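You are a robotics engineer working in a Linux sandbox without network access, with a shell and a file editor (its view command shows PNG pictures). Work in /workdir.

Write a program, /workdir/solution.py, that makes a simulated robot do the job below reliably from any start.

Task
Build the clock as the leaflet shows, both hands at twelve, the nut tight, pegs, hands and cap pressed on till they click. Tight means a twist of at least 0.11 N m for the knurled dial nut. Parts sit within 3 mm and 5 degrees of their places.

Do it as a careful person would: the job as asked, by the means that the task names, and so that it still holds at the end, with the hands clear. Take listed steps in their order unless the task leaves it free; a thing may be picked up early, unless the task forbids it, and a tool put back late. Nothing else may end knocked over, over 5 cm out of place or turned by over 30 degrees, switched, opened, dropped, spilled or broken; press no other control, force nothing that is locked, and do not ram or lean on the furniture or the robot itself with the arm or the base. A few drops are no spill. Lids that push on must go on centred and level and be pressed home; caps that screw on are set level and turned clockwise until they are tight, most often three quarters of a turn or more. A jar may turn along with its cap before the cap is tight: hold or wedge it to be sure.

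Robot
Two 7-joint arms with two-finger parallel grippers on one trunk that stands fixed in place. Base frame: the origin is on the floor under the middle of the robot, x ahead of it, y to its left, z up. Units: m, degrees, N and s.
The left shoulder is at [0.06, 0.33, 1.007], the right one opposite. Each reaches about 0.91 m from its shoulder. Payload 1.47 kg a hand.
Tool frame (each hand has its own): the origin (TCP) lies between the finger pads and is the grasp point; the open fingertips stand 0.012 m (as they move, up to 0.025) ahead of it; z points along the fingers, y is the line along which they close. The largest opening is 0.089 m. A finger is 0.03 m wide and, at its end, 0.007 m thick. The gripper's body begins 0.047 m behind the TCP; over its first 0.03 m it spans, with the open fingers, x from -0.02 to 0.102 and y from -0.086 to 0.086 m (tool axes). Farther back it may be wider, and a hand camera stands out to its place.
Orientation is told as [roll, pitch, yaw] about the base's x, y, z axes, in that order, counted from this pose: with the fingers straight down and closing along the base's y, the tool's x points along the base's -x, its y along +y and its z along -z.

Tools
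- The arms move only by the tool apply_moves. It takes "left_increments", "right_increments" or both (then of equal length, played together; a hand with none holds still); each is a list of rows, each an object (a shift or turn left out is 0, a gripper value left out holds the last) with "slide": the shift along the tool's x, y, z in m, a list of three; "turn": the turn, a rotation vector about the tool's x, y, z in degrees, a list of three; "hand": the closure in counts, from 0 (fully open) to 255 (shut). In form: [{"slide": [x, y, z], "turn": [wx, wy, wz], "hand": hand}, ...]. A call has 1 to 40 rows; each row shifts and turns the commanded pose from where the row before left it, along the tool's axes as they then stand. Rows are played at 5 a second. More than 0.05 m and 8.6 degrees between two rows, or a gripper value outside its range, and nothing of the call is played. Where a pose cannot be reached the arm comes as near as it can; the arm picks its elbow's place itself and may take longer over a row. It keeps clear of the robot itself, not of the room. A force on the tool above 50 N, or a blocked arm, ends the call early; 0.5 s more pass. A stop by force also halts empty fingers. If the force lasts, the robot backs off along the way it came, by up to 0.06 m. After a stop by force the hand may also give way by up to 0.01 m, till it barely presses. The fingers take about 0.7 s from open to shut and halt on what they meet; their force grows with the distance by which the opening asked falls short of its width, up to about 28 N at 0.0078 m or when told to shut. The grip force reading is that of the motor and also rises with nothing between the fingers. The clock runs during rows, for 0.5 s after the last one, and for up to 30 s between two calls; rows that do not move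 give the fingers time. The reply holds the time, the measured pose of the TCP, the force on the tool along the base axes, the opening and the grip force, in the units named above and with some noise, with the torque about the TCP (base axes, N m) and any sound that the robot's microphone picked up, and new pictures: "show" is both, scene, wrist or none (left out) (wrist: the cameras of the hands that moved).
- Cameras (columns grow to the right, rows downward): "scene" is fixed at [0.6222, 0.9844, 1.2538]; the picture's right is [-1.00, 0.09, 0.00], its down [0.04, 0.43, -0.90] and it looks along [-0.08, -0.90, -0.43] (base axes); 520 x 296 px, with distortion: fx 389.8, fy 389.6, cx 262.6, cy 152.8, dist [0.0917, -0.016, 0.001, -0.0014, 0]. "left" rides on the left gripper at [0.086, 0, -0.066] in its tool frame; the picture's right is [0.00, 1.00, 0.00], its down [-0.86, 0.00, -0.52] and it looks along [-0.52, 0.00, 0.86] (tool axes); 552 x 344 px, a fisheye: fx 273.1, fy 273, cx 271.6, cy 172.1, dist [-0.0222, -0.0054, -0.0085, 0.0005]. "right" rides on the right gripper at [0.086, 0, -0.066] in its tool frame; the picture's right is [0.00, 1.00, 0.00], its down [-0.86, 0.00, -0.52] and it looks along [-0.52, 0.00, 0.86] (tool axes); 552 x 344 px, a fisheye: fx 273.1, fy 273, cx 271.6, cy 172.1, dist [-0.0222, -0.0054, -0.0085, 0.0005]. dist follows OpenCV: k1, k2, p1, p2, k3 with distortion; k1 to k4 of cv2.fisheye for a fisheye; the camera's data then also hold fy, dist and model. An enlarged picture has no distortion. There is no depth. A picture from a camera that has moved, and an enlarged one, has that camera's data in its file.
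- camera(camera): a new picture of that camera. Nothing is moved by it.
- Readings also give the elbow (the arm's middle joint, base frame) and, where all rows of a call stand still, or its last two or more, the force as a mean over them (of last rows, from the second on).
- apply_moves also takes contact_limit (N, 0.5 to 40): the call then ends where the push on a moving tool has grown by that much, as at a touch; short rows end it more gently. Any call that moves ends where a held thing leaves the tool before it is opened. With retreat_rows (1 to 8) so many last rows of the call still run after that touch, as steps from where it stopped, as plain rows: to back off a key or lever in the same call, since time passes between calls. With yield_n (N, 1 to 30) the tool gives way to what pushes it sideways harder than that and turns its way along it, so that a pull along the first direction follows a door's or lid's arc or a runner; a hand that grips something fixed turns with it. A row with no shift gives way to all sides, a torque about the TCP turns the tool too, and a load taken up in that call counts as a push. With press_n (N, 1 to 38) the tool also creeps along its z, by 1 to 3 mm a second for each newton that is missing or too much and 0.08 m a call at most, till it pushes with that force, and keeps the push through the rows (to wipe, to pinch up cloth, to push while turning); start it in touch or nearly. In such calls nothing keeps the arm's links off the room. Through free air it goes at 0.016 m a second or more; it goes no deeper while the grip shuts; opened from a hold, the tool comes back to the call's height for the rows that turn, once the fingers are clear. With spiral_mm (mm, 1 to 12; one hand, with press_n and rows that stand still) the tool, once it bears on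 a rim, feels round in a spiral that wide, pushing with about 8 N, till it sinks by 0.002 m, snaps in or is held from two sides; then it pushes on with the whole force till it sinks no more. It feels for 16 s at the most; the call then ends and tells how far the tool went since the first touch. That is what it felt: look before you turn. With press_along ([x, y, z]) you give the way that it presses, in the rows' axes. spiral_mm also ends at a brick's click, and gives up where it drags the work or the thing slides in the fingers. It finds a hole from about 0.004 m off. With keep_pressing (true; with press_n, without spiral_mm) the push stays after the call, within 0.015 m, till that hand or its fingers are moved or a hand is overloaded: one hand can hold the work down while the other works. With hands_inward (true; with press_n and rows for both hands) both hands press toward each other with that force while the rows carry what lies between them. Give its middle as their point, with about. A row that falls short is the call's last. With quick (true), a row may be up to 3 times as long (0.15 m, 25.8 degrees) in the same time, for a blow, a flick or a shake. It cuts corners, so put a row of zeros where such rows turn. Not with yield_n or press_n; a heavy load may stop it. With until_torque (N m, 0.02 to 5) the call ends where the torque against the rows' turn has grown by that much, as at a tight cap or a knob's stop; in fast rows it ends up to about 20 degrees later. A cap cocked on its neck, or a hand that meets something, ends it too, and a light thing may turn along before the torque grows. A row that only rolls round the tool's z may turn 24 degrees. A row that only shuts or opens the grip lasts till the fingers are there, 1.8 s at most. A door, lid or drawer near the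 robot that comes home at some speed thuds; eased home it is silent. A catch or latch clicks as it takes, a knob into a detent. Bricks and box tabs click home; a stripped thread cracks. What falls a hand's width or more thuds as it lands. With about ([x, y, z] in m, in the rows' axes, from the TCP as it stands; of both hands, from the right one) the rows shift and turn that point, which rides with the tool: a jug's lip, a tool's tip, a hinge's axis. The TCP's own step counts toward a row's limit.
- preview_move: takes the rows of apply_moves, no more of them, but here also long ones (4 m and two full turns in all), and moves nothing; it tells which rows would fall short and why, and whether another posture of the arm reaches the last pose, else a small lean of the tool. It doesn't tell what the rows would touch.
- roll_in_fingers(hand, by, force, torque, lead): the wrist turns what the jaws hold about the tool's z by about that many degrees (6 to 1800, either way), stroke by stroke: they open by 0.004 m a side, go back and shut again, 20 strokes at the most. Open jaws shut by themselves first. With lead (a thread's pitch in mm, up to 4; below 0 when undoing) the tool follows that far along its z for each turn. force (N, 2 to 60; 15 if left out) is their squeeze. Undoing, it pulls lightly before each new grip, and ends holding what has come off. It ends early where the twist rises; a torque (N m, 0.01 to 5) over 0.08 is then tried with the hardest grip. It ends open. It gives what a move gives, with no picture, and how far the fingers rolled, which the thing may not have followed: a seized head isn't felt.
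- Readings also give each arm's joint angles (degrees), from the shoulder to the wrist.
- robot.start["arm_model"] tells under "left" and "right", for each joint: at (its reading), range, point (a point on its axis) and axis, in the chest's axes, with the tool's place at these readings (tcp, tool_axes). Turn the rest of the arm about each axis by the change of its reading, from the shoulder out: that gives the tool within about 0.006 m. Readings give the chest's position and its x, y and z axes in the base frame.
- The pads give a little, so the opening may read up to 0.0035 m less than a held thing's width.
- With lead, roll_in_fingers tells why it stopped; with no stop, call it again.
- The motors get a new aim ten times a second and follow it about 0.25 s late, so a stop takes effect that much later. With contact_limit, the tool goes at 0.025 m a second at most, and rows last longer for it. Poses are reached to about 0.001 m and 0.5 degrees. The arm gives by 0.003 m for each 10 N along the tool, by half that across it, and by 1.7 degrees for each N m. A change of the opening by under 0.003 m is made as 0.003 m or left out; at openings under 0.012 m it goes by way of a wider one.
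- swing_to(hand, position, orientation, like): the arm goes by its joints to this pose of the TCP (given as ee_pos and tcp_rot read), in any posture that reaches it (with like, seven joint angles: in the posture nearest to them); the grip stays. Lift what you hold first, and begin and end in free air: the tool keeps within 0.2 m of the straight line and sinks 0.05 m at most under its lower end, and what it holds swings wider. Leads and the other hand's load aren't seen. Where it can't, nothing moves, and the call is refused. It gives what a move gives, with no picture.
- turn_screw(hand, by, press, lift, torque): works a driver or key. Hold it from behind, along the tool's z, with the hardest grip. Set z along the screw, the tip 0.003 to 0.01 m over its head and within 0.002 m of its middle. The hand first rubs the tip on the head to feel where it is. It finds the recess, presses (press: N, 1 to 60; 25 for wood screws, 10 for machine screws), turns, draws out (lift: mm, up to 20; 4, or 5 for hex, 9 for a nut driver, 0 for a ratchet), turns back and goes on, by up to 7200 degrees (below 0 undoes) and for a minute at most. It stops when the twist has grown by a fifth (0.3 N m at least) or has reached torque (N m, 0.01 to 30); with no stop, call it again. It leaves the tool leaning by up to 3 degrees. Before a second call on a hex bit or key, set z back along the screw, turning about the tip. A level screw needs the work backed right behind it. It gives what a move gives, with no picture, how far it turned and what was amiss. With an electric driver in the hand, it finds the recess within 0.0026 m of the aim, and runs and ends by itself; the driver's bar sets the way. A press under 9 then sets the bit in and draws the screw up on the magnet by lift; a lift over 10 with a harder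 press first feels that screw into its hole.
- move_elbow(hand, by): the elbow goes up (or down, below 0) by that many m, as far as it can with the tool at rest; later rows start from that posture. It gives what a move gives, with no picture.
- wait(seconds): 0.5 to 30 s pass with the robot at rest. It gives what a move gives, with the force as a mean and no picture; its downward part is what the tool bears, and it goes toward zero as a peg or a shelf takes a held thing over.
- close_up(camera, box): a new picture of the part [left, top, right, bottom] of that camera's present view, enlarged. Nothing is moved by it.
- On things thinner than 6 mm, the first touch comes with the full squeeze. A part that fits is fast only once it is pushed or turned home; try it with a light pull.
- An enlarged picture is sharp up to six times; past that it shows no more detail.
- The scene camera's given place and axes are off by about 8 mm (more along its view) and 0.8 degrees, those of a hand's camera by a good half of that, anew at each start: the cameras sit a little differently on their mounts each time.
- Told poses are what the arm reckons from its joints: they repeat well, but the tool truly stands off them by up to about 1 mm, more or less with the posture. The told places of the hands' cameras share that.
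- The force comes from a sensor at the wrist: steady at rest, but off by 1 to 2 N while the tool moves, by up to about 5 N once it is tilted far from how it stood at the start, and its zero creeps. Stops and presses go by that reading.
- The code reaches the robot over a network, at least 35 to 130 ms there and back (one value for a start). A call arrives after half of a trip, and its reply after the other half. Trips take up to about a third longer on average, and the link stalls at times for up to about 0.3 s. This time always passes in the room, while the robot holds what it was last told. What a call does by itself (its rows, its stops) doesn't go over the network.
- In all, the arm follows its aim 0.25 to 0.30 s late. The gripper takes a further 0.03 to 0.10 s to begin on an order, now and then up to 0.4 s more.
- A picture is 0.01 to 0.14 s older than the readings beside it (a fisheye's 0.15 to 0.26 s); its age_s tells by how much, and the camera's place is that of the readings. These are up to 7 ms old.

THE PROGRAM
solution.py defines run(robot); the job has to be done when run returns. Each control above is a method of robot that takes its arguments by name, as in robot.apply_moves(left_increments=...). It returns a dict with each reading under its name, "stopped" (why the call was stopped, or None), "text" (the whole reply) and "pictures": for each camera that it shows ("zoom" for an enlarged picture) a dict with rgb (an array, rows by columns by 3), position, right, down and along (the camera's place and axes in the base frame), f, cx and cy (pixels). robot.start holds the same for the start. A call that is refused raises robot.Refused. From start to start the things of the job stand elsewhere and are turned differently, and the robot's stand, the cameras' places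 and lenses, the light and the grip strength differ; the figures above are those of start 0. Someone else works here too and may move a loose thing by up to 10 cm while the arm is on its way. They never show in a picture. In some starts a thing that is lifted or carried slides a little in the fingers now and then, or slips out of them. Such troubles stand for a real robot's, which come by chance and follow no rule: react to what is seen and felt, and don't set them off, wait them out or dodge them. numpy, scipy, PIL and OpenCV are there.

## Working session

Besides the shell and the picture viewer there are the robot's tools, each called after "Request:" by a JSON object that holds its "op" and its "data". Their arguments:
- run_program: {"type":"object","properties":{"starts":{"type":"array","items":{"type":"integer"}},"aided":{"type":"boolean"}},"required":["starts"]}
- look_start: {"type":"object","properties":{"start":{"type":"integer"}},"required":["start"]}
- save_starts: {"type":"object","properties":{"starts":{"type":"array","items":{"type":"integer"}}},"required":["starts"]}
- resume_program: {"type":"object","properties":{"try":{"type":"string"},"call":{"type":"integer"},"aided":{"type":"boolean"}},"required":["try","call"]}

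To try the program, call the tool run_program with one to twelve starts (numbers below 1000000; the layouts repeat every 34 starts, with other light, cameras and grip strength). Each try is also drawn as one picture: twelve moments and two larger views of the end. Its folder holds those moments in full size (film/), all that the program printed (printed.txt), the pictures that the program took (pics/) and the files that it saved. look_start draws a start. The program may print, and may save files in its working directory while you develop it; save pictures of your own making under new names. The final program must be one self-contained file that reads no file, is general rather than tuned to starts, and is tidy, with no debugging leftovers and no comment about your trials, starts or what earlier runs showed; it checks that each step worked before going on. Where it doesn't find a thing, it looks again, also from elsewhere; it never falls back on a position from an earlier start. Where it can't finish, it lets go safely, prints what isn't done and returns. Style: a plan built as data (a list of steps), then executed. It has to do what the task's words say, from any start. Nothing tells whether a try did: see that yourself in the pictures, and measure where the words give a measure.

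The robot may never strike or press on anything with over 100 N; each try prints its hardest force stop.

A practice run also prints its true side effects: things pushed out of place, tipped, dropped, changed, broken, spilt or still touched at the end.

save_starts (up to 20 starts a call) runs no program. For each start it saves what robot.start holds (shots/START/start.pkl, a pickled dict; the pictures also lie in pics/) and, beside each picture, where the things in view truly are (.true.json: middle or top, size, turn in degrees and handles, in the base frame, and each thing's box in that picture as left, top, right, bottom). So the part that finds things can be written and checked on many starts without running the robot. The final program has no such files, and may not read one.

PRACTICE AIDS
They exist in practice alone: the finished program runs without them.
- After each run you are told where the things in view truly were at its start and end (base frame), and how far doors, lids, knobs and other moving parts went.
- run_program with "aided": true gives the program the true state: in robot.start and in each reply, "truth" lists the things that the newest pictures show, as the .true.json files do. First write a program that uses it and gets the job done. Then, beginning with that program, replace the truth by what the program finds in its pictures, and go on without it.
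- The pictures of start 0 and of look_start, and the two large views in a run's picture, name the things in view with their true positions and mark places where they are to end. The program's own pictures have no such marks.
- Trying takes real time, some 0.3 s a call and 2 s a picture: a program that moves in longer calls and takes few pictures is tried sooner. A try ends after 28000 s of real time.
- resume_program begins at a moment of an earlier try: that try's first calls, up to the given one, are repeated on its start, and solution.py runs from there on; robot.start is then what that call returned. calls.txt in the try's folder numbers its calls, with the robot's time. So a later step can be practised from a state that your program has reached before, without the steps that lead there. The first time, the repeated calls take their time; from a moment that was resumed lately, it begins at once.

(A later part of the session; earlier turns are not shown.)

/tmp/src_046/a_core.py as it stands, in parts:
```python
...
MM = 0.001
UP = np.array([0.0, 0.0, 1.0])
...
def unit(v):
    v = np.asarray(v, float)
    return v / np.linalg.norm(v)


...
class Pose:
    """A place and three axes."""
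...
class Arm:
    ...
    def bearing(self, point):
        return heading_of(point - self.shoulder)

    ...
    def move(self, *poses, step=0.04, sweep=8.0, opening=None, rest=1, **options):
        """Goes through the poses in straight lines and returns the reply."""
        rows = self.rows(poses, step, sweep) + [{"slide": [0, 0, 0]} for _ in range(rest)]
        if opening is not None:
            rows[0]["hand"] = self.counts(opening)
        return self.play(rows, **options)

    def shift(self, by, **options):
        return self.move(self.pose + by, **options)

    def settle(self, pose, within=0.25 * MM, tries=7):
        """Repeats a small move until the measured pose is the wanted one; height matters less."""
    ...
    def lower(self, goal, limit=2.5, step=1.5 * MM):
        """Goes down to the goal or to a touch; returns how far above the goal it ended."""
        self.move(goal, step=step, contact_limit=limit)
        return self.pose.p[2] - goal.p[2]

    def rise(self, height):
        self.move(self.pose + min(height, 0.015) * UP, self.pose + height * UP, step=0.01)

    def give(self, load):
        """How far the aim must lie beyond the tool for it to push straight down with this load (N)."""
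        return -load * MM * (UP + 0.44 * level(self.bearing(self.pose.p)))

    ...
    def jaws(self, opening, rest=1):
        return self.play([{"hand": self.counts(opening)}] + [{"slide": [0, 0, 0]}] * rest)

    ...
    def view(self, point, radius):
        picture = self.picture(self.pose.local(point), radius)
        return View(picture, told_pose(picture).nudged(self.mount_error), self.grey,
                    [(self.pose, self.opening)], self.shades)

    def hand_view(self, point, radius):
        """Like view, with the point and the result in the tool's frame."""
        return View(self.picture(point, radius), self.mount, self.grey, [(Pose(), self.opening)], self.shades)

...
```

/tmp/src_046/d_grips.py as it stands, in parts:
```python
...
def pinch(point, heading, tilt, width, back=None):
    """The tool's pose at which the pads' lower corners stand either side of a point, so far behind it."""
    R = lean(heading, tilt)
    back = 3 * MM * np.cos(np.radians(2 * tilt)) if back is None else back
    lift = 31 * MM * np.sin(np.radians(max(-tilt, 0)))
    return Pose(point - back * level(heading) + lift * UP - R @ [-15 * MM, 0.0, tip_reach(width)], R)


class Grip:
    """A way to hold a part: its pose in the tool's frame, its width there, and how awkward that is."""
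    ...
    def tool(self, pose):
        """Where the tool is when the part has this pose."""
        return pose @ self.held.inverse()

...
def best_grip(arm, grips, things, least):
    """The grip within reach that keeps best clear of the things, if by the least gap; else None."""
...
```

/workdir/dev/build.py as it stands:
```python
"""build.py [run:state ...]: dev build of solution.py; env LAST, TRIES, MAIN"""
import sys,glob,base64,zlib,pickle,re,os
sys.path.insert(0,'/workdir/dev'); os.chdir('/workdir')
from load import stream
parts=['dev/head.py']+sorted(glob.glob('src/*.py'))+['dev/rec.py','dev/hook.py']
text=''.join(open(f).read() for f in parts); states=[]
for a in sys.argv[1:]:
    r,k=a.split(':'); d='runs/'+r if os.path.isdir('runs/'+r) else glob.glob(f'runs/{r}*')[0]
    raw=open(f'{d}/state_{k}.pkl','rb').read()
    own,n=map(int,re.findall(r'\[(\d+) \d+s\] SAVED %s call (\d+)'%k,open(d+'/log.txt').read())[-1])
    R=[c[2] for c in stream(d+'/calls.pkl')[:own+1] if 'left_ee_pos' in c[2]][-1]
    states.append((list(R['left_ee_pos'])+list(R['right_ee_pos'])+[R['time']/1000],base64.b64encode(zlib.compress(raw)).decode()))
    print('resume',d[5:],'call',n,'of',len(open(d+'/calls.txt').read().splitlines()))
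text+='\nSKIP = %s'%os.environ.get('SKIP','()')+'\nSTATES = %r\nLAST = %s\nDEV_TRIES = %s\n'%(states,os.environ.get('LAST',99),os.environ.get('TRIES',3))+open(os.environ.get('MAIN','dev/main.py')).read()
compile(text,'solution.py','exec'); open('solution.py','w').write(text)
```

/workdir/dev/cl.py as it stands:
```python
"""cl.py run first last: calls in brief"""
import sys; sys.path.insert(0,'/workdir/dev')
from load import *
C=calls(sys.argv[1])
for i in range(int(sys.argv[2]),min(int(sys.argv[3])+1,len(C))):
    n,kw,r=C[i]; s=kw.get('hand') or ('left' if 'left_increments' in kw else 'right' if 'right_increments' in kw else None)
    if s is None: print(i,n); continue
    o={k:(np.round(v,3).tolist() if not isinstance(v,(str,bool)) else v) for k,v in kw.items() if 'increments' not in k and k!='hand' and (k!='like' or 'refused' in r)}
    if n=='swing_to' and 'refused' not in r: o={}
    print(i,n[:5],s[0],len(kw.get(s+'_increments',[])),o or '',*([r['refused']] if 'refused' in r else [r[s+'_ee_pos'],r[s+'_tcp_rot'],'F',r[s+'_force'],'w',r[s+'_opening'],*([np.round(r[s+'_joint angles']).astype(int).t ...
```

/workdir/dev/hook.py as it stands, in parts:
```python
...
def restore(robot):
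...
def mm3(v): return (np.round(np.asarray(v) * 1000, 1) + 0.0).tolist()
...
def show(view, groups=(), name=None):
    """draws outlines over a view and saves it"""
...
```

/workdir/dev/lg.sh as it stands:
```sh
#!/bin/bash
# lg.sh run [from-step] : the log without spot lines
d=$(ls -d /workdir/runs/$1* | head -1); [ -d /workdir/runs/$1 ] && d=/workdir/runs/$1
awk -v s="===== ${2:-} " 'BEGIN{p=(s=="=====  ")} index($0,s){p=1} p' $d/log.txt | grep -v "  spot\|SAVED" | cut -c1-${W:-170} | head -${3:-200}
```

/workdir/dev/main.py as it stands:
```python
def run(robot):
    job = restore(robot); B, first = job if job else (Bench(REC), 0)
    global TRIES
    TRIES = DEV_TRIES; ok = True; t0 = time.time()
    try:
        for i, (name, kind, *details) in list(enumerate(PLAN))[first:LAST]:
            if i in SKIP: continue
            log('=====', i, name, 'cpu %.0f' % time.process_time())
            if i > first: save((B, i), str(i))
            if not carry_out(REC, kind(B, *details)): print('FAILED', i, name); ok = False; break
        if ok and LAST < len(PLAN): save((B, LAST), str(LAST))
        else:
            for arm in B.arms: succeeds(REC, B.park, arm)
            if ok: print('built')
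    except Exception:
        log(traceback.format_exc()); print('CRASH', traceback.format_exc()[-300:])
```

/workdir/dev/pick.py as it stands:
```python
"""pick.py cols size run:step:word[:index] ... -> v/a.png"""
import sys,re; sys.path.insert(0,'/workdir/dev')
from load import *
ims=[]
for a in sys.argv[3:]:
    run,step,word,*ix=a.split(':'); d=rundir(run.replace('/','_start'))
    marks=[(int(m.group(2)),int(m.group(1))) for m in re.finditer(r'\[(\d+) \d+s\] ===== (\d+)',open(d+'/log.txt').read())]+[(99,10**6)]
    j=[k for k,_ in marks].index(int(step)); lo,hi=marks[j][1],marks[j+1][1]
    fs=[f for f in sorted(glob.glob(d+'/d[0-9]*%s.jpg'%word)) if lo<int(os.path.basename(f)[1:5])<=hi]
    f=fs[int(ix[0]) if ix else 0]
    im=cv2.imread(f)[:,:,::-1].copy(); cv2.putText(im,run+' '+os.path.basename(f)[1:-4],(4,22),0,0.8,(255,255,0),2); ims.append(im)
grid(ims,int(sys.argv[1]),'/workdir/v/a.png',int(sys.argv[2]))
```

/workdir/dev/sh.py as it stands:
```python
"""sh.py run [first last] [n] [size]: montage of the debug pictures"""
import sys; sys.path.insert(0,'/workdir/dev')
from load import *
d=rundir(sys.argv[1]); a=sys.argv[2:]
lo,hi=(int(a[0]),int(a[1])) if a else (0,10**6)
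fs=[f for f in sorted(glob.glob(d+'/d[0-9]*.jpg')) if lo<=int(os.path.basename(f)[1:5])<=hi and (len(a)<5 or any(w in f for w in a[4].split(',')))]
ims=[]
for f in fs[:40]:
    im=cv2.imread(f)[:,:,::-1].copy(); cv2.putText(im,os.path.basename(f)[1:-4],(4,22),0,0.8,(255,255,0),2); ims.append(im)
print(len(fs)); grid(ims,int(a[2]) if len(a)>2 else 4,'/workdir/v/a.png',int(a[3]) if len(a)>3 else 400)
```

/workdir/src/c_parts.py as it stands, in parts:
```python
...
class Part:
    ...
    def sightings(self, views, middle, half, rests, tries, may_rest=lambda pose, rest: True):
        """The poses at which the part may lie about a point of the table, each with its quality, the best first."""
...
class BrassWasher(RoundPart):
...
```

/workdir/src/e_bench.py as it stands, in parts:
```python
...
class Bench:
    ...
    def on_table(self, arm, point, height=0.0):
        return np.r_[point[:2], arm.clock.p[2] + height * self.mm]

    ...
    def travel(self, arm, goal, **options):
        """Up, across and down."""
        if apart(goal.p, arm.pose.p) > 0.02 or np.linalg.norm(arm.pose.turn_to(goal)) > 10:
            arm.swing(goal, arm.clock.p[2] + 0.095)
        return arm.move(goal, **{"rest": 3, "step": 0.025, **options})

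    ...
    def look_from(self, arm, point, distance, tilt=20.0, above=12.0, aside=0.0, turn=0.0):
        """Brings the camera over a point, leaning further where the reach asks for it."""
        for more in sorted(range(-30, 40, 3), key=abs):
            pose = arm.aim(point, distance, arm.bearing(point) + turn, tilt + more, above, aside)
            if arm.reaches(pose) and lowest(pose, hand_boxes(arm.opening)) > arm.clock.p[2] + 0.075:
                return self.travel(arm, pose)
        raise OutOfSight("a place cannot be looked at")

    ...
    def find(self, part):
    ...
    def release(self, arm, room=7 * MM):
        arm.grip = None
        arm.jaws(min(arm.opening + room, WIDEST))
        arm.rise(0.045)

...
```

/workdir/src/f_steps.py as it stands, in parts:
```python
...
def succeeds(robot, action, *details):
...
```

View /workdir/v/a.png

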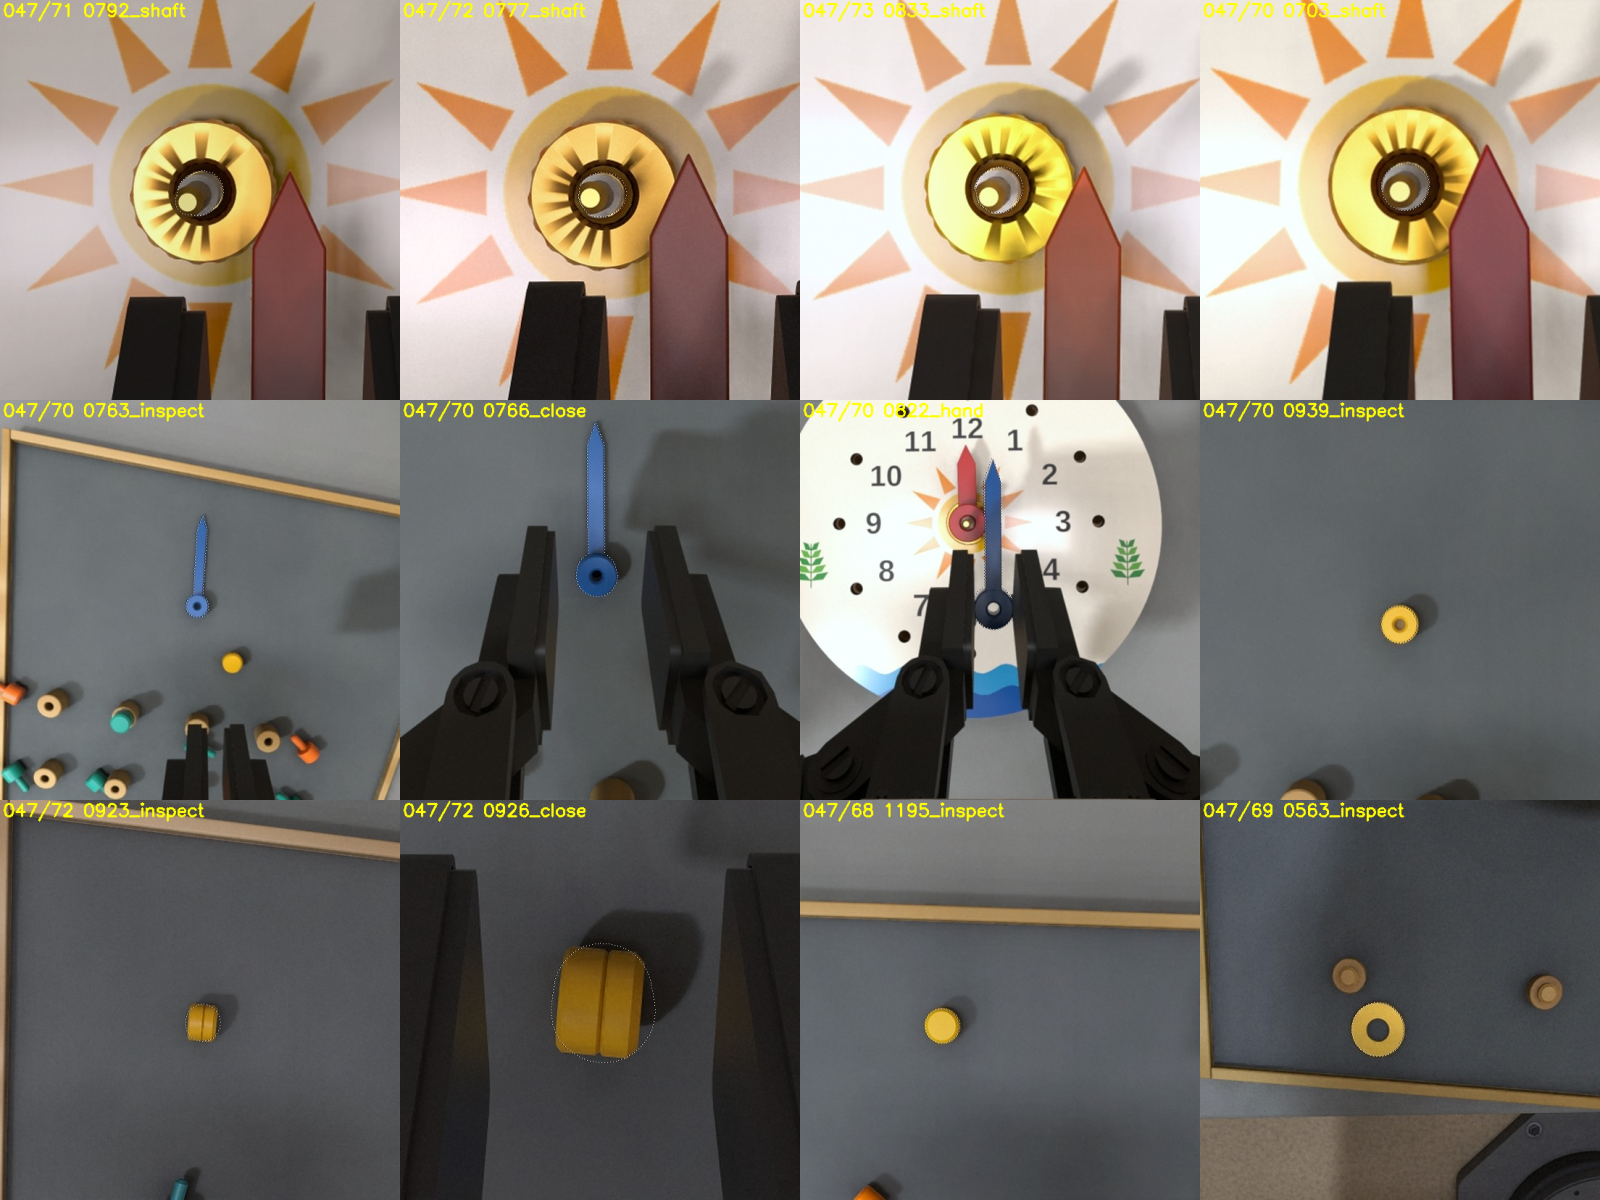

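```bash
cd /workdir && W=190 dev/lg.sh 047_start70 21 40 | sed -n 7,30p; grep -h askew runs/047_*/log.txt | awk '{printf "%s ",$4}'; for s in 70 71 72 73; do W=150 dev/lg.sh 047_start$s 4 40 | grep -A4 DROPPED | grep picked; done
cat > dev/x16.py <<'E'
def run(robot):
    B, first = restore(robot)
    part = BrassWasher(B.mm)
    for tilt, push in [(35, 4), (45, 4), (20, 4), (0, 4), (35, 8), (52, 4), (35, 0), (0, 0)]:
      try:
        arm, pose, things = B.find(part); B.laid[part.name] = pose.p
        w = part.width * part.mm
        gs = [Grip(part, pose, pinch(pose.p - 3 * MM * UP, arm.bearing(pose.p) + t, tilt, w, None if tilt else 15 * MM), w, 6 * MM, abs(t) / 100) for t in range(-90, 91, 15)]
        g = best_grip(arm, gs, things, 0.0); tool = g.tool(pose)
        B.travel(arm, tool + 0.02 * UP, opening=g.opening); arm.settle(tool + 0.012 * UP, 0.4 * MM, 3)
        h = arm.lower(tool, 3, 3 * MM); f0 = arm.force; z0 = arm.pose.p[2]
        if push: arm.shift(arm.give(push), step=MM)
        f1 = arm.force
        arm.jaws(0); f2 = arm.force; z1 = arm.pose.p[2]; w1 = arm.opening
        arm.rise(0.012)
        print(tilt, push, 'h %.1f' % (h * 1000), f0, f1, f2, 'dz %.1f w %.1f %.1f' % ((z1 - z0) * 1000, w1 * 1000, arm.opening * 1000))
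        show(arm.hand_view(g.held.p, 0.025), [], 'hand')
        if arm.opening > 0.01: arm.lower(tool, 3)
        B.release(arm)
      except Exception as e:
        print(tilt, push, repr(e)); succeeds(REC, B.recover); succeeds(REC, B.recover)
E
MAIN=dev/x16.py python dev/build.py 047_start71:18d 047_start72:18d 047_start73:18d
```

```text
[763 1074s] inspect minute hand ([742.8, -120.7, 750.2], [0.0, 0.6, 12.7]) tilt 1 1.0 69.0
[766 1078s] close [-0.1, 0.0, 0.0] 0.98 w 14.8 cost 0.00 ([-14.5, 0.0, 26.8], [-172.7, -0.0, -50.5])
[770 1084s] picked [0.1, 0.3, -1.1] w 14.8 [ 0.3  0.3 -0.7] 27.6
[771 1086s] weight [ 0.5 -0.2  0.5]
[774 1090s] TROUBLE stopped (right hand): the held thing left the tool; the commanded pose is now the measured one
[782 1098s] clock right [0.2, 0.1, 0.0] 6.67
[783 1098s] sits ([0.0, 0.2, 14.2], [-0.0, -0.0, 7.6]) 0.04 0.1
[807 1124s] inspect minute hand ([685.5, -42.7, 752.3], [0.0, 0.8, 31.5]) tilt 1 0.89 66.4
[810 1128s] close [0.1, 0.2, 0.0] 0.95 w 14.8 cost 0.00 ([-14.5, 0.0, 26.8], [-172.5, -0.1, -50.7])
[815 1135s] picked [-0.4, 0.2, 0.0] w 14.8 [ 0.2  0.5 -0.9] 27.9
[816 1136s] weight [ 0.3  0.3 -0.1]
[821 1143s] shaft [0.2, -0.5, 0.0] 0.91
[822 1143s] in hand [0.1, 0.0, 0.2] [-0.   1.  -0.2] 0.9
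[829 1152s] feel [0.0, 0.0, 0.0] [0.3, 0.0, 14.6] through 9.9
[834 1157s] feel [0.7, 0.4, 0.0] [-0.1, 0.3, 15.3] through 9.9
[840 1165s] feel [0.0, 0.8, 0.0] [0.0, -0.5, 9.3] through 9.9
[841 1165s] in hand [-0.1, -0.1, 0.0] [ 0.   1.2 -0.3] 0.91
[841 1165s] askew 0.2
[855 1184s] press 0:-0 3:0.3 0:5.3 2:7.2 4:7.2 7:7.3 11:7.6 13:7.8 16:7.8 19:7.7 22:7.8 24:8.1 24:10 25:11.3 29:11.6 [-1.5, -0.4, -11.6] False
[862 1194s] clock right [-2.2, -0.7, 0.0] 7.14
[863 1194s] sits ([0.4, -0.3, 1.3], [0.0, -0.0, -2.1]) 1.0 96.3
[869 1207s] fingertips tilt 10 height 1.6
[875 1215s] press 0:-0 3:0 7:-0.1 10:0.2 15:0.3 22:0.2 24:0.7 [-2.9, 1.5, -0.7] False
[877 1219s] TROUBLE the minute hand has not clicked
-0.1 0.1 -0.6 0.3 -0.1 0.2 0.2 -0.2 -0.3 0.4 -0.2 -0.3 [229 279s] picked [0.0, 0.0, 0.2] w 24.4 [-0.3 -2.   0.6] 1.1
[186 228s] picked [0.3, 0.1, 2.6] w 20.7 [-0.4  0.7  1.7] 0.7
[161 212s] picked [-0.2, 0.1, 2.7] w 23.2 [-0.6 -1.   0.3] 1.1
[165 202s] picked [0.1, -0.6, 2.8] w 23.1 [ 0.7 -0.4  1.6] 0.9
resume 047_start71 call 296 of 967
resume 047_start72 call 271 of 1061
resume 047_start73 call 276 of 1007
```

Request:
{"op": "resume_program", "data": {"try": "047_start71", "call": 296}}

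```text
start 71: the program ran to its end; ended at 693 s after 214 calls; force stops 1, the hardest at 50 N; side effects: none; picture: runs/048_start71/film.png
truly, at the start (base frame, m): clock case middle [0.73, -0.094, 0.766], turned -98.0 degrees; clock movement middle [0.661, 0.161, 0.782], turned -92.0 degrees; printed clock dial middle [0.801, 0.232, 0.791], turned -92.0 degrees; rubber washer middle [0.653, 0.247, 0.765], turned -92.0 degrees; brass washer middle [0.656, 0.318, 0.765], turned -92.0 degrees; teal hour peg middle [0.553, -0.354, 0.768], turned -95.0 degrees; teal hour peg middle [0.56, -0.417, 0.761], turned -159.0 degrees; orange hour peg middle [0.605, -0.359, 0.768], turned -95.0 degrees; teal hour peg middle [0.638, -0.258, 0.761], turned 49.0 degrees; teal hour peg middle [0.597, -0.236, 0.762], turned -43.0 degrees; orange hour peg middle [0.687, -0.273, 0.761], turned 9.0 degrees; teal hour peg middle [0.609, -0.311, 0.768], turned -95.0 degrees; teal hour peg middle [0.628, -0.393, 0.761], turned -58.0 degrees; orange hour peg middle [0.698, -0.435, 0.761], turned 22.0 degrees; teal hour peg middle [0.661, -0.316, 0.768], turned -95.0 degrees; teal hour peg middle [0.657, -0.364, 0.768], turned -95.0 degrees
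truly, at the end (base frame, m): clock case middle [0.73, -0.095, 0.766], turned -98.0 degrees; clock movement middle [0.718, -0.093, 0.783], turned -98.0 degrees; printed clock dial middle [0.713, -0.092, 0.775], turned -98.0 degrees; rubber washer middle [0.713, -0.092, 0.772], turned -109.0 degrees; brass washer middle [0.661, 0.306, 0.756], turned -95.0 degrees; teal hour peg middle [0.553, -0.354, 0.768], turned -95.0 degrees; teal hour peg middle [0.56, -0.417, 0.761], turned -159.0 degrees; orange hour peg middle [0.605, -0.359, 0.768], turned -95.0 degrees; teal hour peg middle [0.638, -0.258, 0.761], turned 49.0 degrees; teal hour peg middle [0.597, -0.236, 0.762], turned -43.0 degrees; orange hour peg middle [0.687, -0.273, 0.761], turned 9.0 degrees; teal hour peg middle [0.609, -0.311, 0.768], turned -95.0 degrees; teal hour peg middle [0.628, -0.393, 0.761], turned -58.0 degrees; orange hour peg middle [0.698, -0.435, 0.761], turned 22.0 degrees; teal hour peg middle [0.661, -0.316, 0.768], turned -95.0 degrees; teal hour peg middle [0.657, -0.364, 0.768], turned -95.0 degrees
35 4 Trouble('stopped in row 4 (left hand): the held thing left the tool; the commanded pose is now the measured one')
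45 4 Trouble('stopped in row 3 (left hand): the held thing left the tool; the commanded pose is now the measured one')
20 4 h 3.1 [ 0.3  1.3 -0.2] [1.3 1.  4. ] [-0.3  0.9  8.5] dz 2.7 w 6.8 6.8
0 4 h 3.2 [ 0.3  0.9 -0.3] [-0.3  0.4  5.6] [-1.1  2.2  8.3] dz 2.0 w 11.6 11.6
35 8 Trouble('stopped in row 4 (left hand): the held thing left the tool; the commanded pose is now the measured one')
52 4 h 3.3 [0.1 1.  0.6] [0.6 0.3 5.5] [1.2 2.  4.4] dz -0.1 w 19.9 19.9
35 0 Trouble('stopped in row 2 (left hand): the held thing left the tool; the commanded pose is now the measured one')
0 0 Trouble('stopped in row 1 (left hand): the force on the tool passed its limit at 50 N (the readings are from after the stop); the commanded pose is now the measured one')
```

```bash
cd /workdir && python dev/pick.py 3 520 047/70:21:close:1 047/70:21:close:2 047/70:21:inspect:2 047/70:21:sits:1 047/70:22:close:1 047/70:20:close:1
```

```text
(no output)
```

View /workdir/v/a.png

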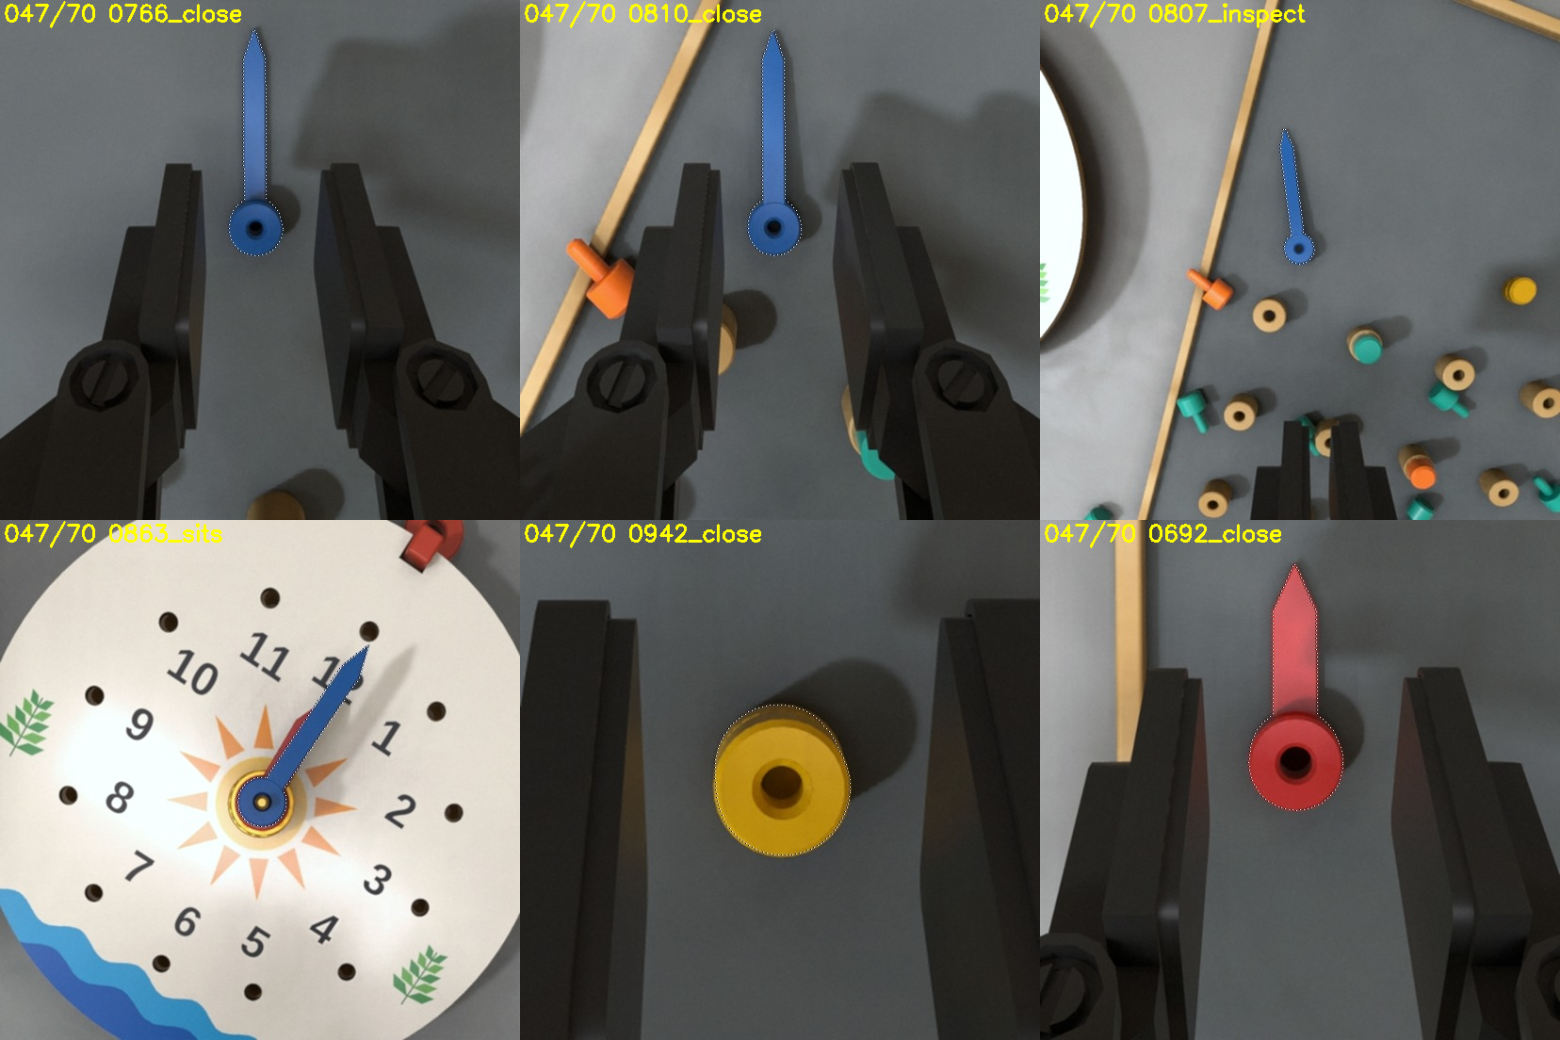

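```bash
cd /workdir; cat runs/048_start71/log.txt | grep -v "  spot" | cut -c1-120; python dev/cl.py 048_start71 17 27 | cut -c1-230; echo; python dev/cl.py 048_start71 200 214 | cut -c1-230; python dev/sh.py 048_start71 0 9999 3 450 hand
```

```text
[12 412s] inspect brass washer ([642.8, 307.4, 755.4], [0.6, 0.7, 0.7]) tilt 1 1.0 26.1
[41 452s] inspect brass washer ([650.5, 310.1, 755.7], [0.5, 0.1, 0.4]) tilt 1 0.94 23.9
[70 494s] inspect brass washer ([659.5, 313.7, 755.4], [0.2, 0.3, 0.4]) tilt 0 0.94 24.5
[93 526s] inspect brass washer ([657.8, 315.5, 755.3], [-0.5, 0.5, -0.3]) tilt 1 0.94 24.5
[117 559s] inspect brass washer ([658.2, 311.1, 755.6], [0.1, 0.2, 0.8]) tilt 0 0.96 23.4
[147 601s] inspect brass washer ([659.1, 312.9, 755.2], [0.2, 0.3, 1.1]) tilt 0 1.0 26.0
[172 636s] inspect brass washer ([657.8, 313.2, 755.2], [-0.0, 0.4, -0.5]) tilt 0 1.0 25.9
[200 674s] inspect brass washer ([658.4, 310.7, 755.2], [-0.2, 0.9, 0.3]) tilt 1 1.0 25.2
17 apply l 6 {'contact_limit': 3} [0.64, 0.305, 0.7848] [-0.1, 34.9, -152.0] F [0.4, 1.1, -0.2] w 0.026 stopped in row 6 (left hand): the force on the too
18 apply l 6  [0.6399, 0.305, 0.7846] [0.1, 35.2, -151.9] F [0.5, 0.6, 5.3] w 0.0256 
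19 apply l 2  [0.6393, 0.3039, 0.7847] [0.2, 35.0, -151.9] F [-1.3, 0.7, 6.4] w 0.0 
20 apply l 4  [0.638, 0.3054, 0.7921] [0.0, 34.8, -151.9] F [0.9, 1.5, -1.0] w 0.0 stopped in row 4 (left hand): the held thing left 
21 apply l 2  [0.638, 0.3053, 0.7924] [0.0, 34.8, -151.9] F [0.6, 1.5, -1.3] w 0.0 
22 apply l 2  [0.638, 0.3053, 0.7924] [0.0, 34.8, -151.9] F [0.7, 1.3, -1.1] w 0.0061 
23 apply r 2  [0.4591, -0.4801, 1.0062] [-0.4, 24.8, 179.8] F [-0.6, -0.6, 0.4] w 0.0061 
24 apply l 10  [0.6376, 0.3052, 0.8743] [0.0, 34.8, -151.9] F [0.7, 1.2, -1.1] w 0.0061 
25 apply r 3  [0.4591, -0.4801, 1.0062] [-0.4, 24.9, 179.8] F [-0.3, -0.4, 0.2] w 0.0061 
26 apply l 2  [0.6377, 0.3052, 0.8742] [0.0, 34.8, -151.9] F [0.4, 1.0, -1.0] w 0.0061 
27 apply r 2  [0.4591, -0.4801, 1.0062] [-0.4, 24.8, 179.8] F [-0.3, -0.6, 0.2] w 0.0061 

200 close_up
201 swing l 0  [0.658, 0.3102, 0.8801] [0.1, -0.1, -166.8] F [-0.1, 1.0, -0.3] w 0.0061 
202 apply l 7  [0.659, 0.3115, 0.7974] [0.1, -0.1, -166.8] F [0.2, 1.0, -0.4] w 0.026 
203 apply l 3  [0.6586, 0.3109, 0.7888] [-0.2, 0.1, -166.8] F [0.1, 0.5, -1.0] w 0.026 
204 apply l 5 {'contact_limit': 3} [0.6585, 0.3103, 0.7807] [-0.2, 0.1, -166.8] F [0.3, 0.8, -0.2] w 0.026 stopped in row 5 (left hand): the force on the too
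205 apply l 2  [0.6584, 0.3096, 0.7815] [-0.2, 0.0, -166.8] F [0.5, 0.7, -0.2] w 0.0 stopped in row 1 (left hand): the force on the too
206 apply l 2  [0.6587, 0.3097, 0.7815] [-0.2, 0.1, -166.8] F [0.6, 0.6, -0.3] w 0.0 
207 apply l 2  [0.6587, 0.3096, 0.782] [-0.1, 0.1, -166.8] F [0.9, 0.2, 0.9] w 0.0061 
208 apply r 2  [0.4591, -0.4801, 1.0062] [-0.4, 24.9, 179.8] F [-0.6, -0.6, 0.1] w 0.0061 
209 apply l 11  [0.6589, 0.3097, 0.8703] [-0.2, 0.1, -166.8] F [0.7, 0.1, -0.7] w 0.0061 
210 apply r 3  [0.4591, -0.4801, 1.0062] [-0.4, 24.8, 179.8] F [-0.6, -0.7, 0.2] w 0.0061 
211 apply l 2  [0.6587, 0.3097, 0.87] [-0.2, 0.1, -166.8] F [0.5, 0.4, -0.7] w 0.0061 
212 apply r 2  [0.4591, -0.4801, 1.0062] [-0.4, 24.9, 179.8] F [-0.4, -0.5, 0.2] w 0.0061 
213 apply l 3  [0.6588, 0.3097, 0.87] [-0.2, 0.1, -166.8] F [0.5, 0.4, -0.4] w 0.0061 
214 apply r 3  [0.4591, -0.4801, 1.0062] [-0.4, 24.9, 179.8] F [-0.4, -0.9, 0.4] w 0.0061 
3
```

View /workdir/v/a.png

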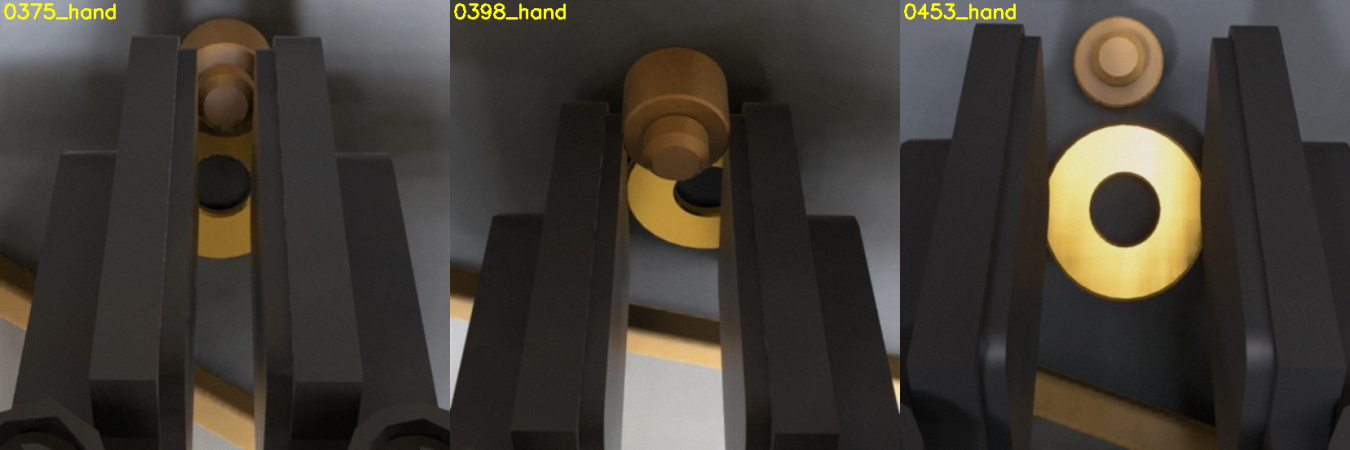

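```bash
cd /workdir && cat > dev/x16.py <<'E'
def run(robot):
    B, first = restore(robot)
    part = BrassWasher(B.mm)
    arm, pose, things = B.find(part)
    for tilt, push, under in [(0, 0, 0.3), (0, 3, 0.3), (35, 0, 0.3), (35, 3, 0.3), (52, 0, 0.3), (52, 3, 0.3), (0, 3, 1.5), (35, 3, 1.5), (52, 3, 1.5), (15, 3, 0.3), (60, 3, 0.3), (60, 3, 30), (52, 3, 30)]:
      try:
        B.look_from(arm, pose.p, 0.2); v = arm.view(pose.p, 0.05)
        pose = Pose(np.r_[part.sightings([v], B.on_table(arm, pose.p), 0.03, [(pose.p[2] - arm.clock.p[2]) / B.mm], 1)[0][0].p[:2], pose.p[2]])
        w = part.width * part.mm
        gs = [Grip(part, pose, pinch(pose.p - 3 * MM * UP, arm.bearing(pose.p) + t, tilt, w, None if tilt else 15 * MM), w, 4.5 * MM, abs(t) / 100) for t in range(-90, 91, 15)]
        g = best_grip(arm, gs, things, 0.0); tool = g.tool(pose)
        B.travel(arm, tool + 0.02 * UP, opening=g.opening); arm.settle(tool + 0.012 * UP, 0.4 * MM, 3)
        h = arm.lower(tool, 3, 3 * MM); z0 = arm.pose.p[2]
        if push: arm.shift(arm.give(push), step=MM)
        arm.jaws(max(0, w - under * MM), rest=3); f2 = arm.force; z1 = arm.pose.p[2]; w1 = arm.opening; s = arm.squeeze
        succeeds(REC, arm.rise, 0.012)
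        print(tilt, push, under, mm3(pose.p[:2]), 'h %.1f' % (h * 1000), f2[2], 'dz %.1f w %.1f %.1f' % ((z1 - z0) * 1000, (w1 - w) * 1000, (arm.opening - w) * 1000), s, arm.squeeze)
        show(arm.hand_view(g.held.p, 0.025), [], 'hand')
        if arm.opening > 0.015: arm.lower(tool, 3)
        B.release(arm)
      except Exception as e:
        print(tilt, push, repr(e)[:80]); succeeds(REC, B.recover); succeeds(REC, B.recover)
E
MAIN=dev/x16.py python dev/build.py 047_start71:18d 047_start72:18d 047_start73:18d
```

```text
resume 047_start71 call 296 of 967
resume 047_start72 call 271 of 1061
resume 047_start73 call 276 of 1007
```

Request:
{"op": "resume_program", "data": {"try": "047_start72", "call": 271}}

```text
start 72: the program ran to its end; ended at 703 s after 230 calls; force stops 0; side effects: none; picture: runs/049_start72/film.png
truly, at the start (base frame, m): clock case middle [0.75, -0.085, 0.765], turned -95.0 degrees; clock movement middle [0.644, 0.166, 0.782], turned -90.0 degrees; printed clock dial middle [0.788, 0.247, 0.791], turned -90.0 degrees; rubber washer middle [0.632, 0.256, 0.764], turned -90.0 degrees; brass washer middle [0.632, 0.331, 0.764], turned -90.0 degrees; teal hour peg middle [0.582, -0.357, 0.768], turned -95.0 degrees; teal hour peg middle [0.582, -0.384, 0.761], turned -22.0 degrees; orange hour peg middle [0.632, -0.337, 0.761], turned -74.0 degrees; teal hour peg middle [0.631, -0.209, 0.755], turned 9.0 degrees; teal hour peg middle [0.573, -0.188, 0.755], turned -51.0 degrees; orange hour peg middle [0.677, -0.259, 0.761], turned -33.0 degrees; teal hour peg middle [0.665, -0.285, 0.761], turned -39.0 degrees; teal hour peg middle [0.609, -0.399, 0.761], turned -73.0 degrees; orange hour peg middle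 [0.681, -0.431, 0.761], turned 10.0 degrees; teal hour peg middle [0.718, -0.302, 0.761], turned -105.0 degrees; teal hour peg middle [0.691, -0.366, 0.768], turned -95.0 degrees
truly, at the end (base frame, m): clock case middle [0.75, -0.084, 0.765], turned -95.0 degrees; clock movement middle [0.737, -0.083, 0.783], turned -95.0 degrees; printed clock dial middle [0.732, -0.083, 0.775], turned -95.0 degrees; rubber washer middle [0.732, -0.083, 0.772], turned -173.0 degrees; brass washer middle [0.619, 0.335, 0.755], turned -101.0 degrees; teal hour peg middle [0.582, -0.357, 0.768], turned -95.0 degrees; teal hour peg middle [0.582, -0.384, 0.761], turned -22.0 degrees; orange hour peg middle [0.632, -0.337, 0.761], turned -74.0 degrees; teal hour peg middle [0.631, -0.209, 0.755], turned 9.0 degrees; teal hour peg middle [0.573, -0.188, 0.755], turned -51.0 degrees; orange hour peg middle [0.677, -0.259, 0.761], turned -33.0 degrees; teal hour peg middle [0.665, -0.285, 0.761], turned -39.0 degrees; teal hour peg middle [0.609, -0.399, 0.761], turned -73.0 degrees; orange hour peg middle [0.681, -0.431, 0.761], turned 10.0 degrees; teal hour peg middle [0.718, -0.302, 0.761], turned -105.0 degrees; teal hour peg middle [0.691, -0.366, 0.768], turned -95.0 degrees
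0 0 0.3 [607.0, 333.4] h 3.0 2.5 dz 0.8 w 0.2 -0.3 0.7 0.0
0 3 AttributeError("'NoneType' object has no attribute 'tool'")
35 0 0.3 [606.2, 332.7] h 3.1 -0.3 dz 0.1 w -0.3 -0.3 0.4 0.1
35 3 0.3 [606.7, 332.8] h 3.0 3.7 dz -0.1 w -1.0 -1.0 0.2 0.0
52 0 0.3 [610.4, 334.2] h 2.9 -0.1 dz 0.1 w -0.5 -0.5 0.1 0.1
52 3 0.3 [615.1, 335.0] h 2.9 4.3 dz 0.1 w -0.5 -0.5 0.2 0.1
  trouble: stopped in row 3 (left hand): the held thing left the tool; the commanded pose is now the measured one
0 3 1.5 [619.1, 335.5] h 3.1 7.0 dz 1.4 w -2.6 -0.5 3.1 0.1
35 3 1.5 [619.1, 335.0] h 2.9 4.9 dz 0.6 w -1.0 -1.4 0.8 0.0
52 3 1.5 [617.1, 334.9] h 2.8 3.9 dz 0.1 w -0.3 -0.3 28.0 27.1
15 3 0.3 [616.7, 335.0] h 2.9 5.7 dz 0.3 w -0.5 -0.5 5.1 0.1
60 3 0.3 [616.9, 334.3] h 2.8 3.6 dz -0.1 w 0.2 0.2 7.9 7.7
60 3 30 [617.8, 334.7] h 2.7 3.7 dz 0.3 w 0.2 0.2 27.7 28.2
52 3 30 [617.1, 334.8] h 3.1 4.0 dz -0.1 w 0.2 0.2 27.9 27.7
```

```bash
cd /workdir && cat > dev/x16.py <<'E'
def run(robot):
    B, first = restore(robot)
    part = BrassWasher(B.mm)
    arm, pose, things = B.find(part); free = pose.p + [0.0, -0.04, 0]; moved = False
    for tilt, push, back in [(60, 3, -2), (60, 3, -2), (60, 3, -2), (60, 3, 0), (60, 3, -4), (52, 3, -2), (52, 3, -4), (52, 3, 0), (45, 3, -2), (60, 0, -2), (60, 0, -3), (52, 0, -2), (64, 0, -2), (64, 3, -4), (64, 3, 0), (35, 3, -2)]:
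      try:
        B.look_from(arm, pose.p, 0.2); v = arm.view(pose.p, 0.05)
        pose = Pose(np.r_[part.sightings([v], B.on_table(arm, pose.p), 0.03, [(pose.p[2] - arm.clock.p[2]) / B.mm], 1)[0][0].p[:2], pose.p[2]])
        w = part.width * part.mm
        gs = [Grip(part, pose, pinch(pose.p - 3 * MM * UP, arm.bearing(pose.p) + t, tilt, w, back * MM), w, 4.5 * MM, abs(t) / 100) for t in range(-90, 91, 15)]
        g = gs[6] if moved else best_grip(arm, gs, things, 0.0); tool = g.tool(pose)
        B.travel(arm, tool + 0.02 * UP, opening=g.opening); arm.settle(tool + 0.012 * UP, 0.4 * MM, 3)
        h = arm.lower(tool, 3, 3 * MM); z0 = arm.pose.p[2]
        if push: arm.shift(arm.give(push), step=MM)
        off = (arm.pose.p - tool.p) @ unit(tool.R[:, 2] * [1, 1, 0])
        arm.jaws(0); f2 = arm.force; z1 = arm.pose.p[2]; w1 = arm.opening; s = arm.squeeze
        with suppress(Trouble): arm.rise(0.012)
        print(tilt, push, back, 'off %.1f' % (off * 1000), mm3(pose.p[:2]), 'h %.1f' % (h * 1000), f2[2], 'dz %.1f w %.1f %.1f' % ((z1 - z0) * 1000, (w1 - w) * 1000, (arm.opening - w) * 1000), arm.squeeze)
        show(arm.hand_view(g.held.p, 0.025), [], 'hand')
        if arm.opening > 0.015:
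            pose = Pose(free); tool = g.tool(pose); moved = True
            arm.rise(0.02); arm.move(tool + 0.03 * UP, step=0.01); arm.lower(tool, 3, 3 * MM)
        B.release(arm)
      except Exception as e:
        print(tilt, push, repr(e)[:80]); succeeds(REC, B.recover); succeeds(REC, B.recover)
E
MAIN=dev/x16.py python dev/build.py 047_start72:18d
```

```text
resume 047_start72 call 271 of 1061
```

Request:
{"op": "resume_program", "data": {"try": "047_start72", "call": 271}}

```text
start 72: the program ran to its end; ended at 740 s after 265 calls; force stops 0; side effects: none; picture: runs/050_start72/film.png
truly, at the start (base frame, m): clock case middle [0.75, -0.085, 0.765], turned -95.0 degrees; clock movement middle [0.644, 0.166, 0.782], turned -90.0 degrees; printed clock dial middle [0.788, 0.247, 0.791], turned -90.0 degrees; rubber washer middle [0.632, 0.256, 0.764], turned -90.0 degrees; brass washer middle [0.632, 0.331, 0.764], turned -90.0 degrees; teal hour peg middle [0.582, -0.357, 0.768], turned -95.0 degrees; teal hour peg middle [0.582, -0.384, 0.761], turned -22.0 degrees; orange hour peg middle [0.632, -0.337, 0.761], turned -74.0 degrees; teal hour peg middle [0.631, -0.209, 0.755], turned 9.0 degrees; teal hour peg middle [0.573, -0.188, 0.755], turned -51.0 degrees; orange hour peg middle [0.677, -0.259, 0.761], turned -33.0 degrees; teal hour peg middle [0.665, -0.285, 0.761], turned -39.0 degrees; teal hour peg middle [0.609, -0.399, 0.761], turned -73.0 degrees; orange hour peg middle [0.681, -0.431, 0.761], turned 10.0 degrees; teal hour peg middle [0.718, -0.302, 0.761], turned -105.0 degrees; teal hour peg middle [0.691, -0.366, 0.768], turned -95.0 degrees
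truly, at the end (base frame, m): clock case middle [0.75, -0.084, 0.765], turned -95.0 degrees; clock movement middle [0.737, -0.083, 0.783], turned -95.0 degrees; printed clock dial middle [0.732, -0.083, 0.775], turned -95.0 degrees; brass washer middle [0.608, 0.293, 0.755], turned -72.0 degrees; teal hour peg middle [0.582, -0.357, 0.768], turned -95.0 degrees; teal hour peg middle [0.582, -0.384, 0.761], turned -22.0 degrees; orange hour peg middle [0.632, -0.337, 0.761], turned -74.0 degrees; teal hour peg middle [0.631, -0.209, 0.755], turned 9.0 degrees; teal hour peg middle [0.573, -0.188, 0.755], turned -51.0 degrees; orange hour peg middle [0.677, -0.259, 0.761], turned -33.0 degrees; teal hour peg middle [0.665, -0.285, 0.761], turned -39.0 degrees; teal hour peg middle [0.609, -0.399, 0.761], turned -73.0 degrees; orange hour peg middle [0.681, -0.431, 0.761], turned 10.0 degrees; teal hour peg middle [0.718, -0.302, 0.761], turned -105.0 degrees; teal hour peg middle [0.691, -0.366, 0.768], turned -95.0 degrees; orange hour peg middle [0.572, -0.281, 0.761], turned 26.0 degrees
60 3 AttributeError("'NoneType' object has no attribute 'tool'")
60 3 AttributeError("'NoneType' object has no attribute 'tool'")
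60 3 AttributeError("'NoneType' object has no attribute 'tool'")
60 3 AttributeError("'NoneType' object has no attribute 'tool'")
60 3 -4 off 0.1 [607.1, 333.0] h 3.0 4.1 dz 1.0 w -21.0 -21.0 21.9
52 3 AttributeError("'NoneType' object has no attribute 'tool'")
52 3 -4 off 0.4 [602.3, 334.5] h 3.0 5.3 dz 0.6 w -21.0 -21.0 21.2
52 3 AttributeError("'NoneType' object has no attribute 'tool'")
45 3 -2 off 0.4 [602.4, 334.2] h 3.2 4.0 dz -0.1 w -0.3 -0.3 27.9
60 0 -2 off -0.4 [607.1, 293.2] h 3.4 -1.2 dz 0.1 w 0.2 0.2 28.4
60 0 -3 off -0.3 [608.4, 293.5] h 3.1 -0.2 dz 0.3 w -0.3 -0.3 27.6
52 0 -2 off 0.8 [607.5, 293.3] h 3.1 -0.1 dz 0.3 w -0.3 -0.3 27.7
64 0 -2 off -0.5 [607.0, 293.6] h 2.9 -1.0 dz 0.2 w 0.2 0.2 28.2
64 3 -4 off -0.7 [608.5, 293.4] h 2.9 3.2 dz -0.2 w -0.3 -0.3 27.3
64 3 0 off -0.3 [607.8, 293.6] h 3.2 3.8 dz -0.1 w -0.3 -0.3 27.4
35 3 -2 off -1.1 [608.2, 293.6] h 3.2 3.7 dz -0.1 w -0.3 -0.3 28.0
```

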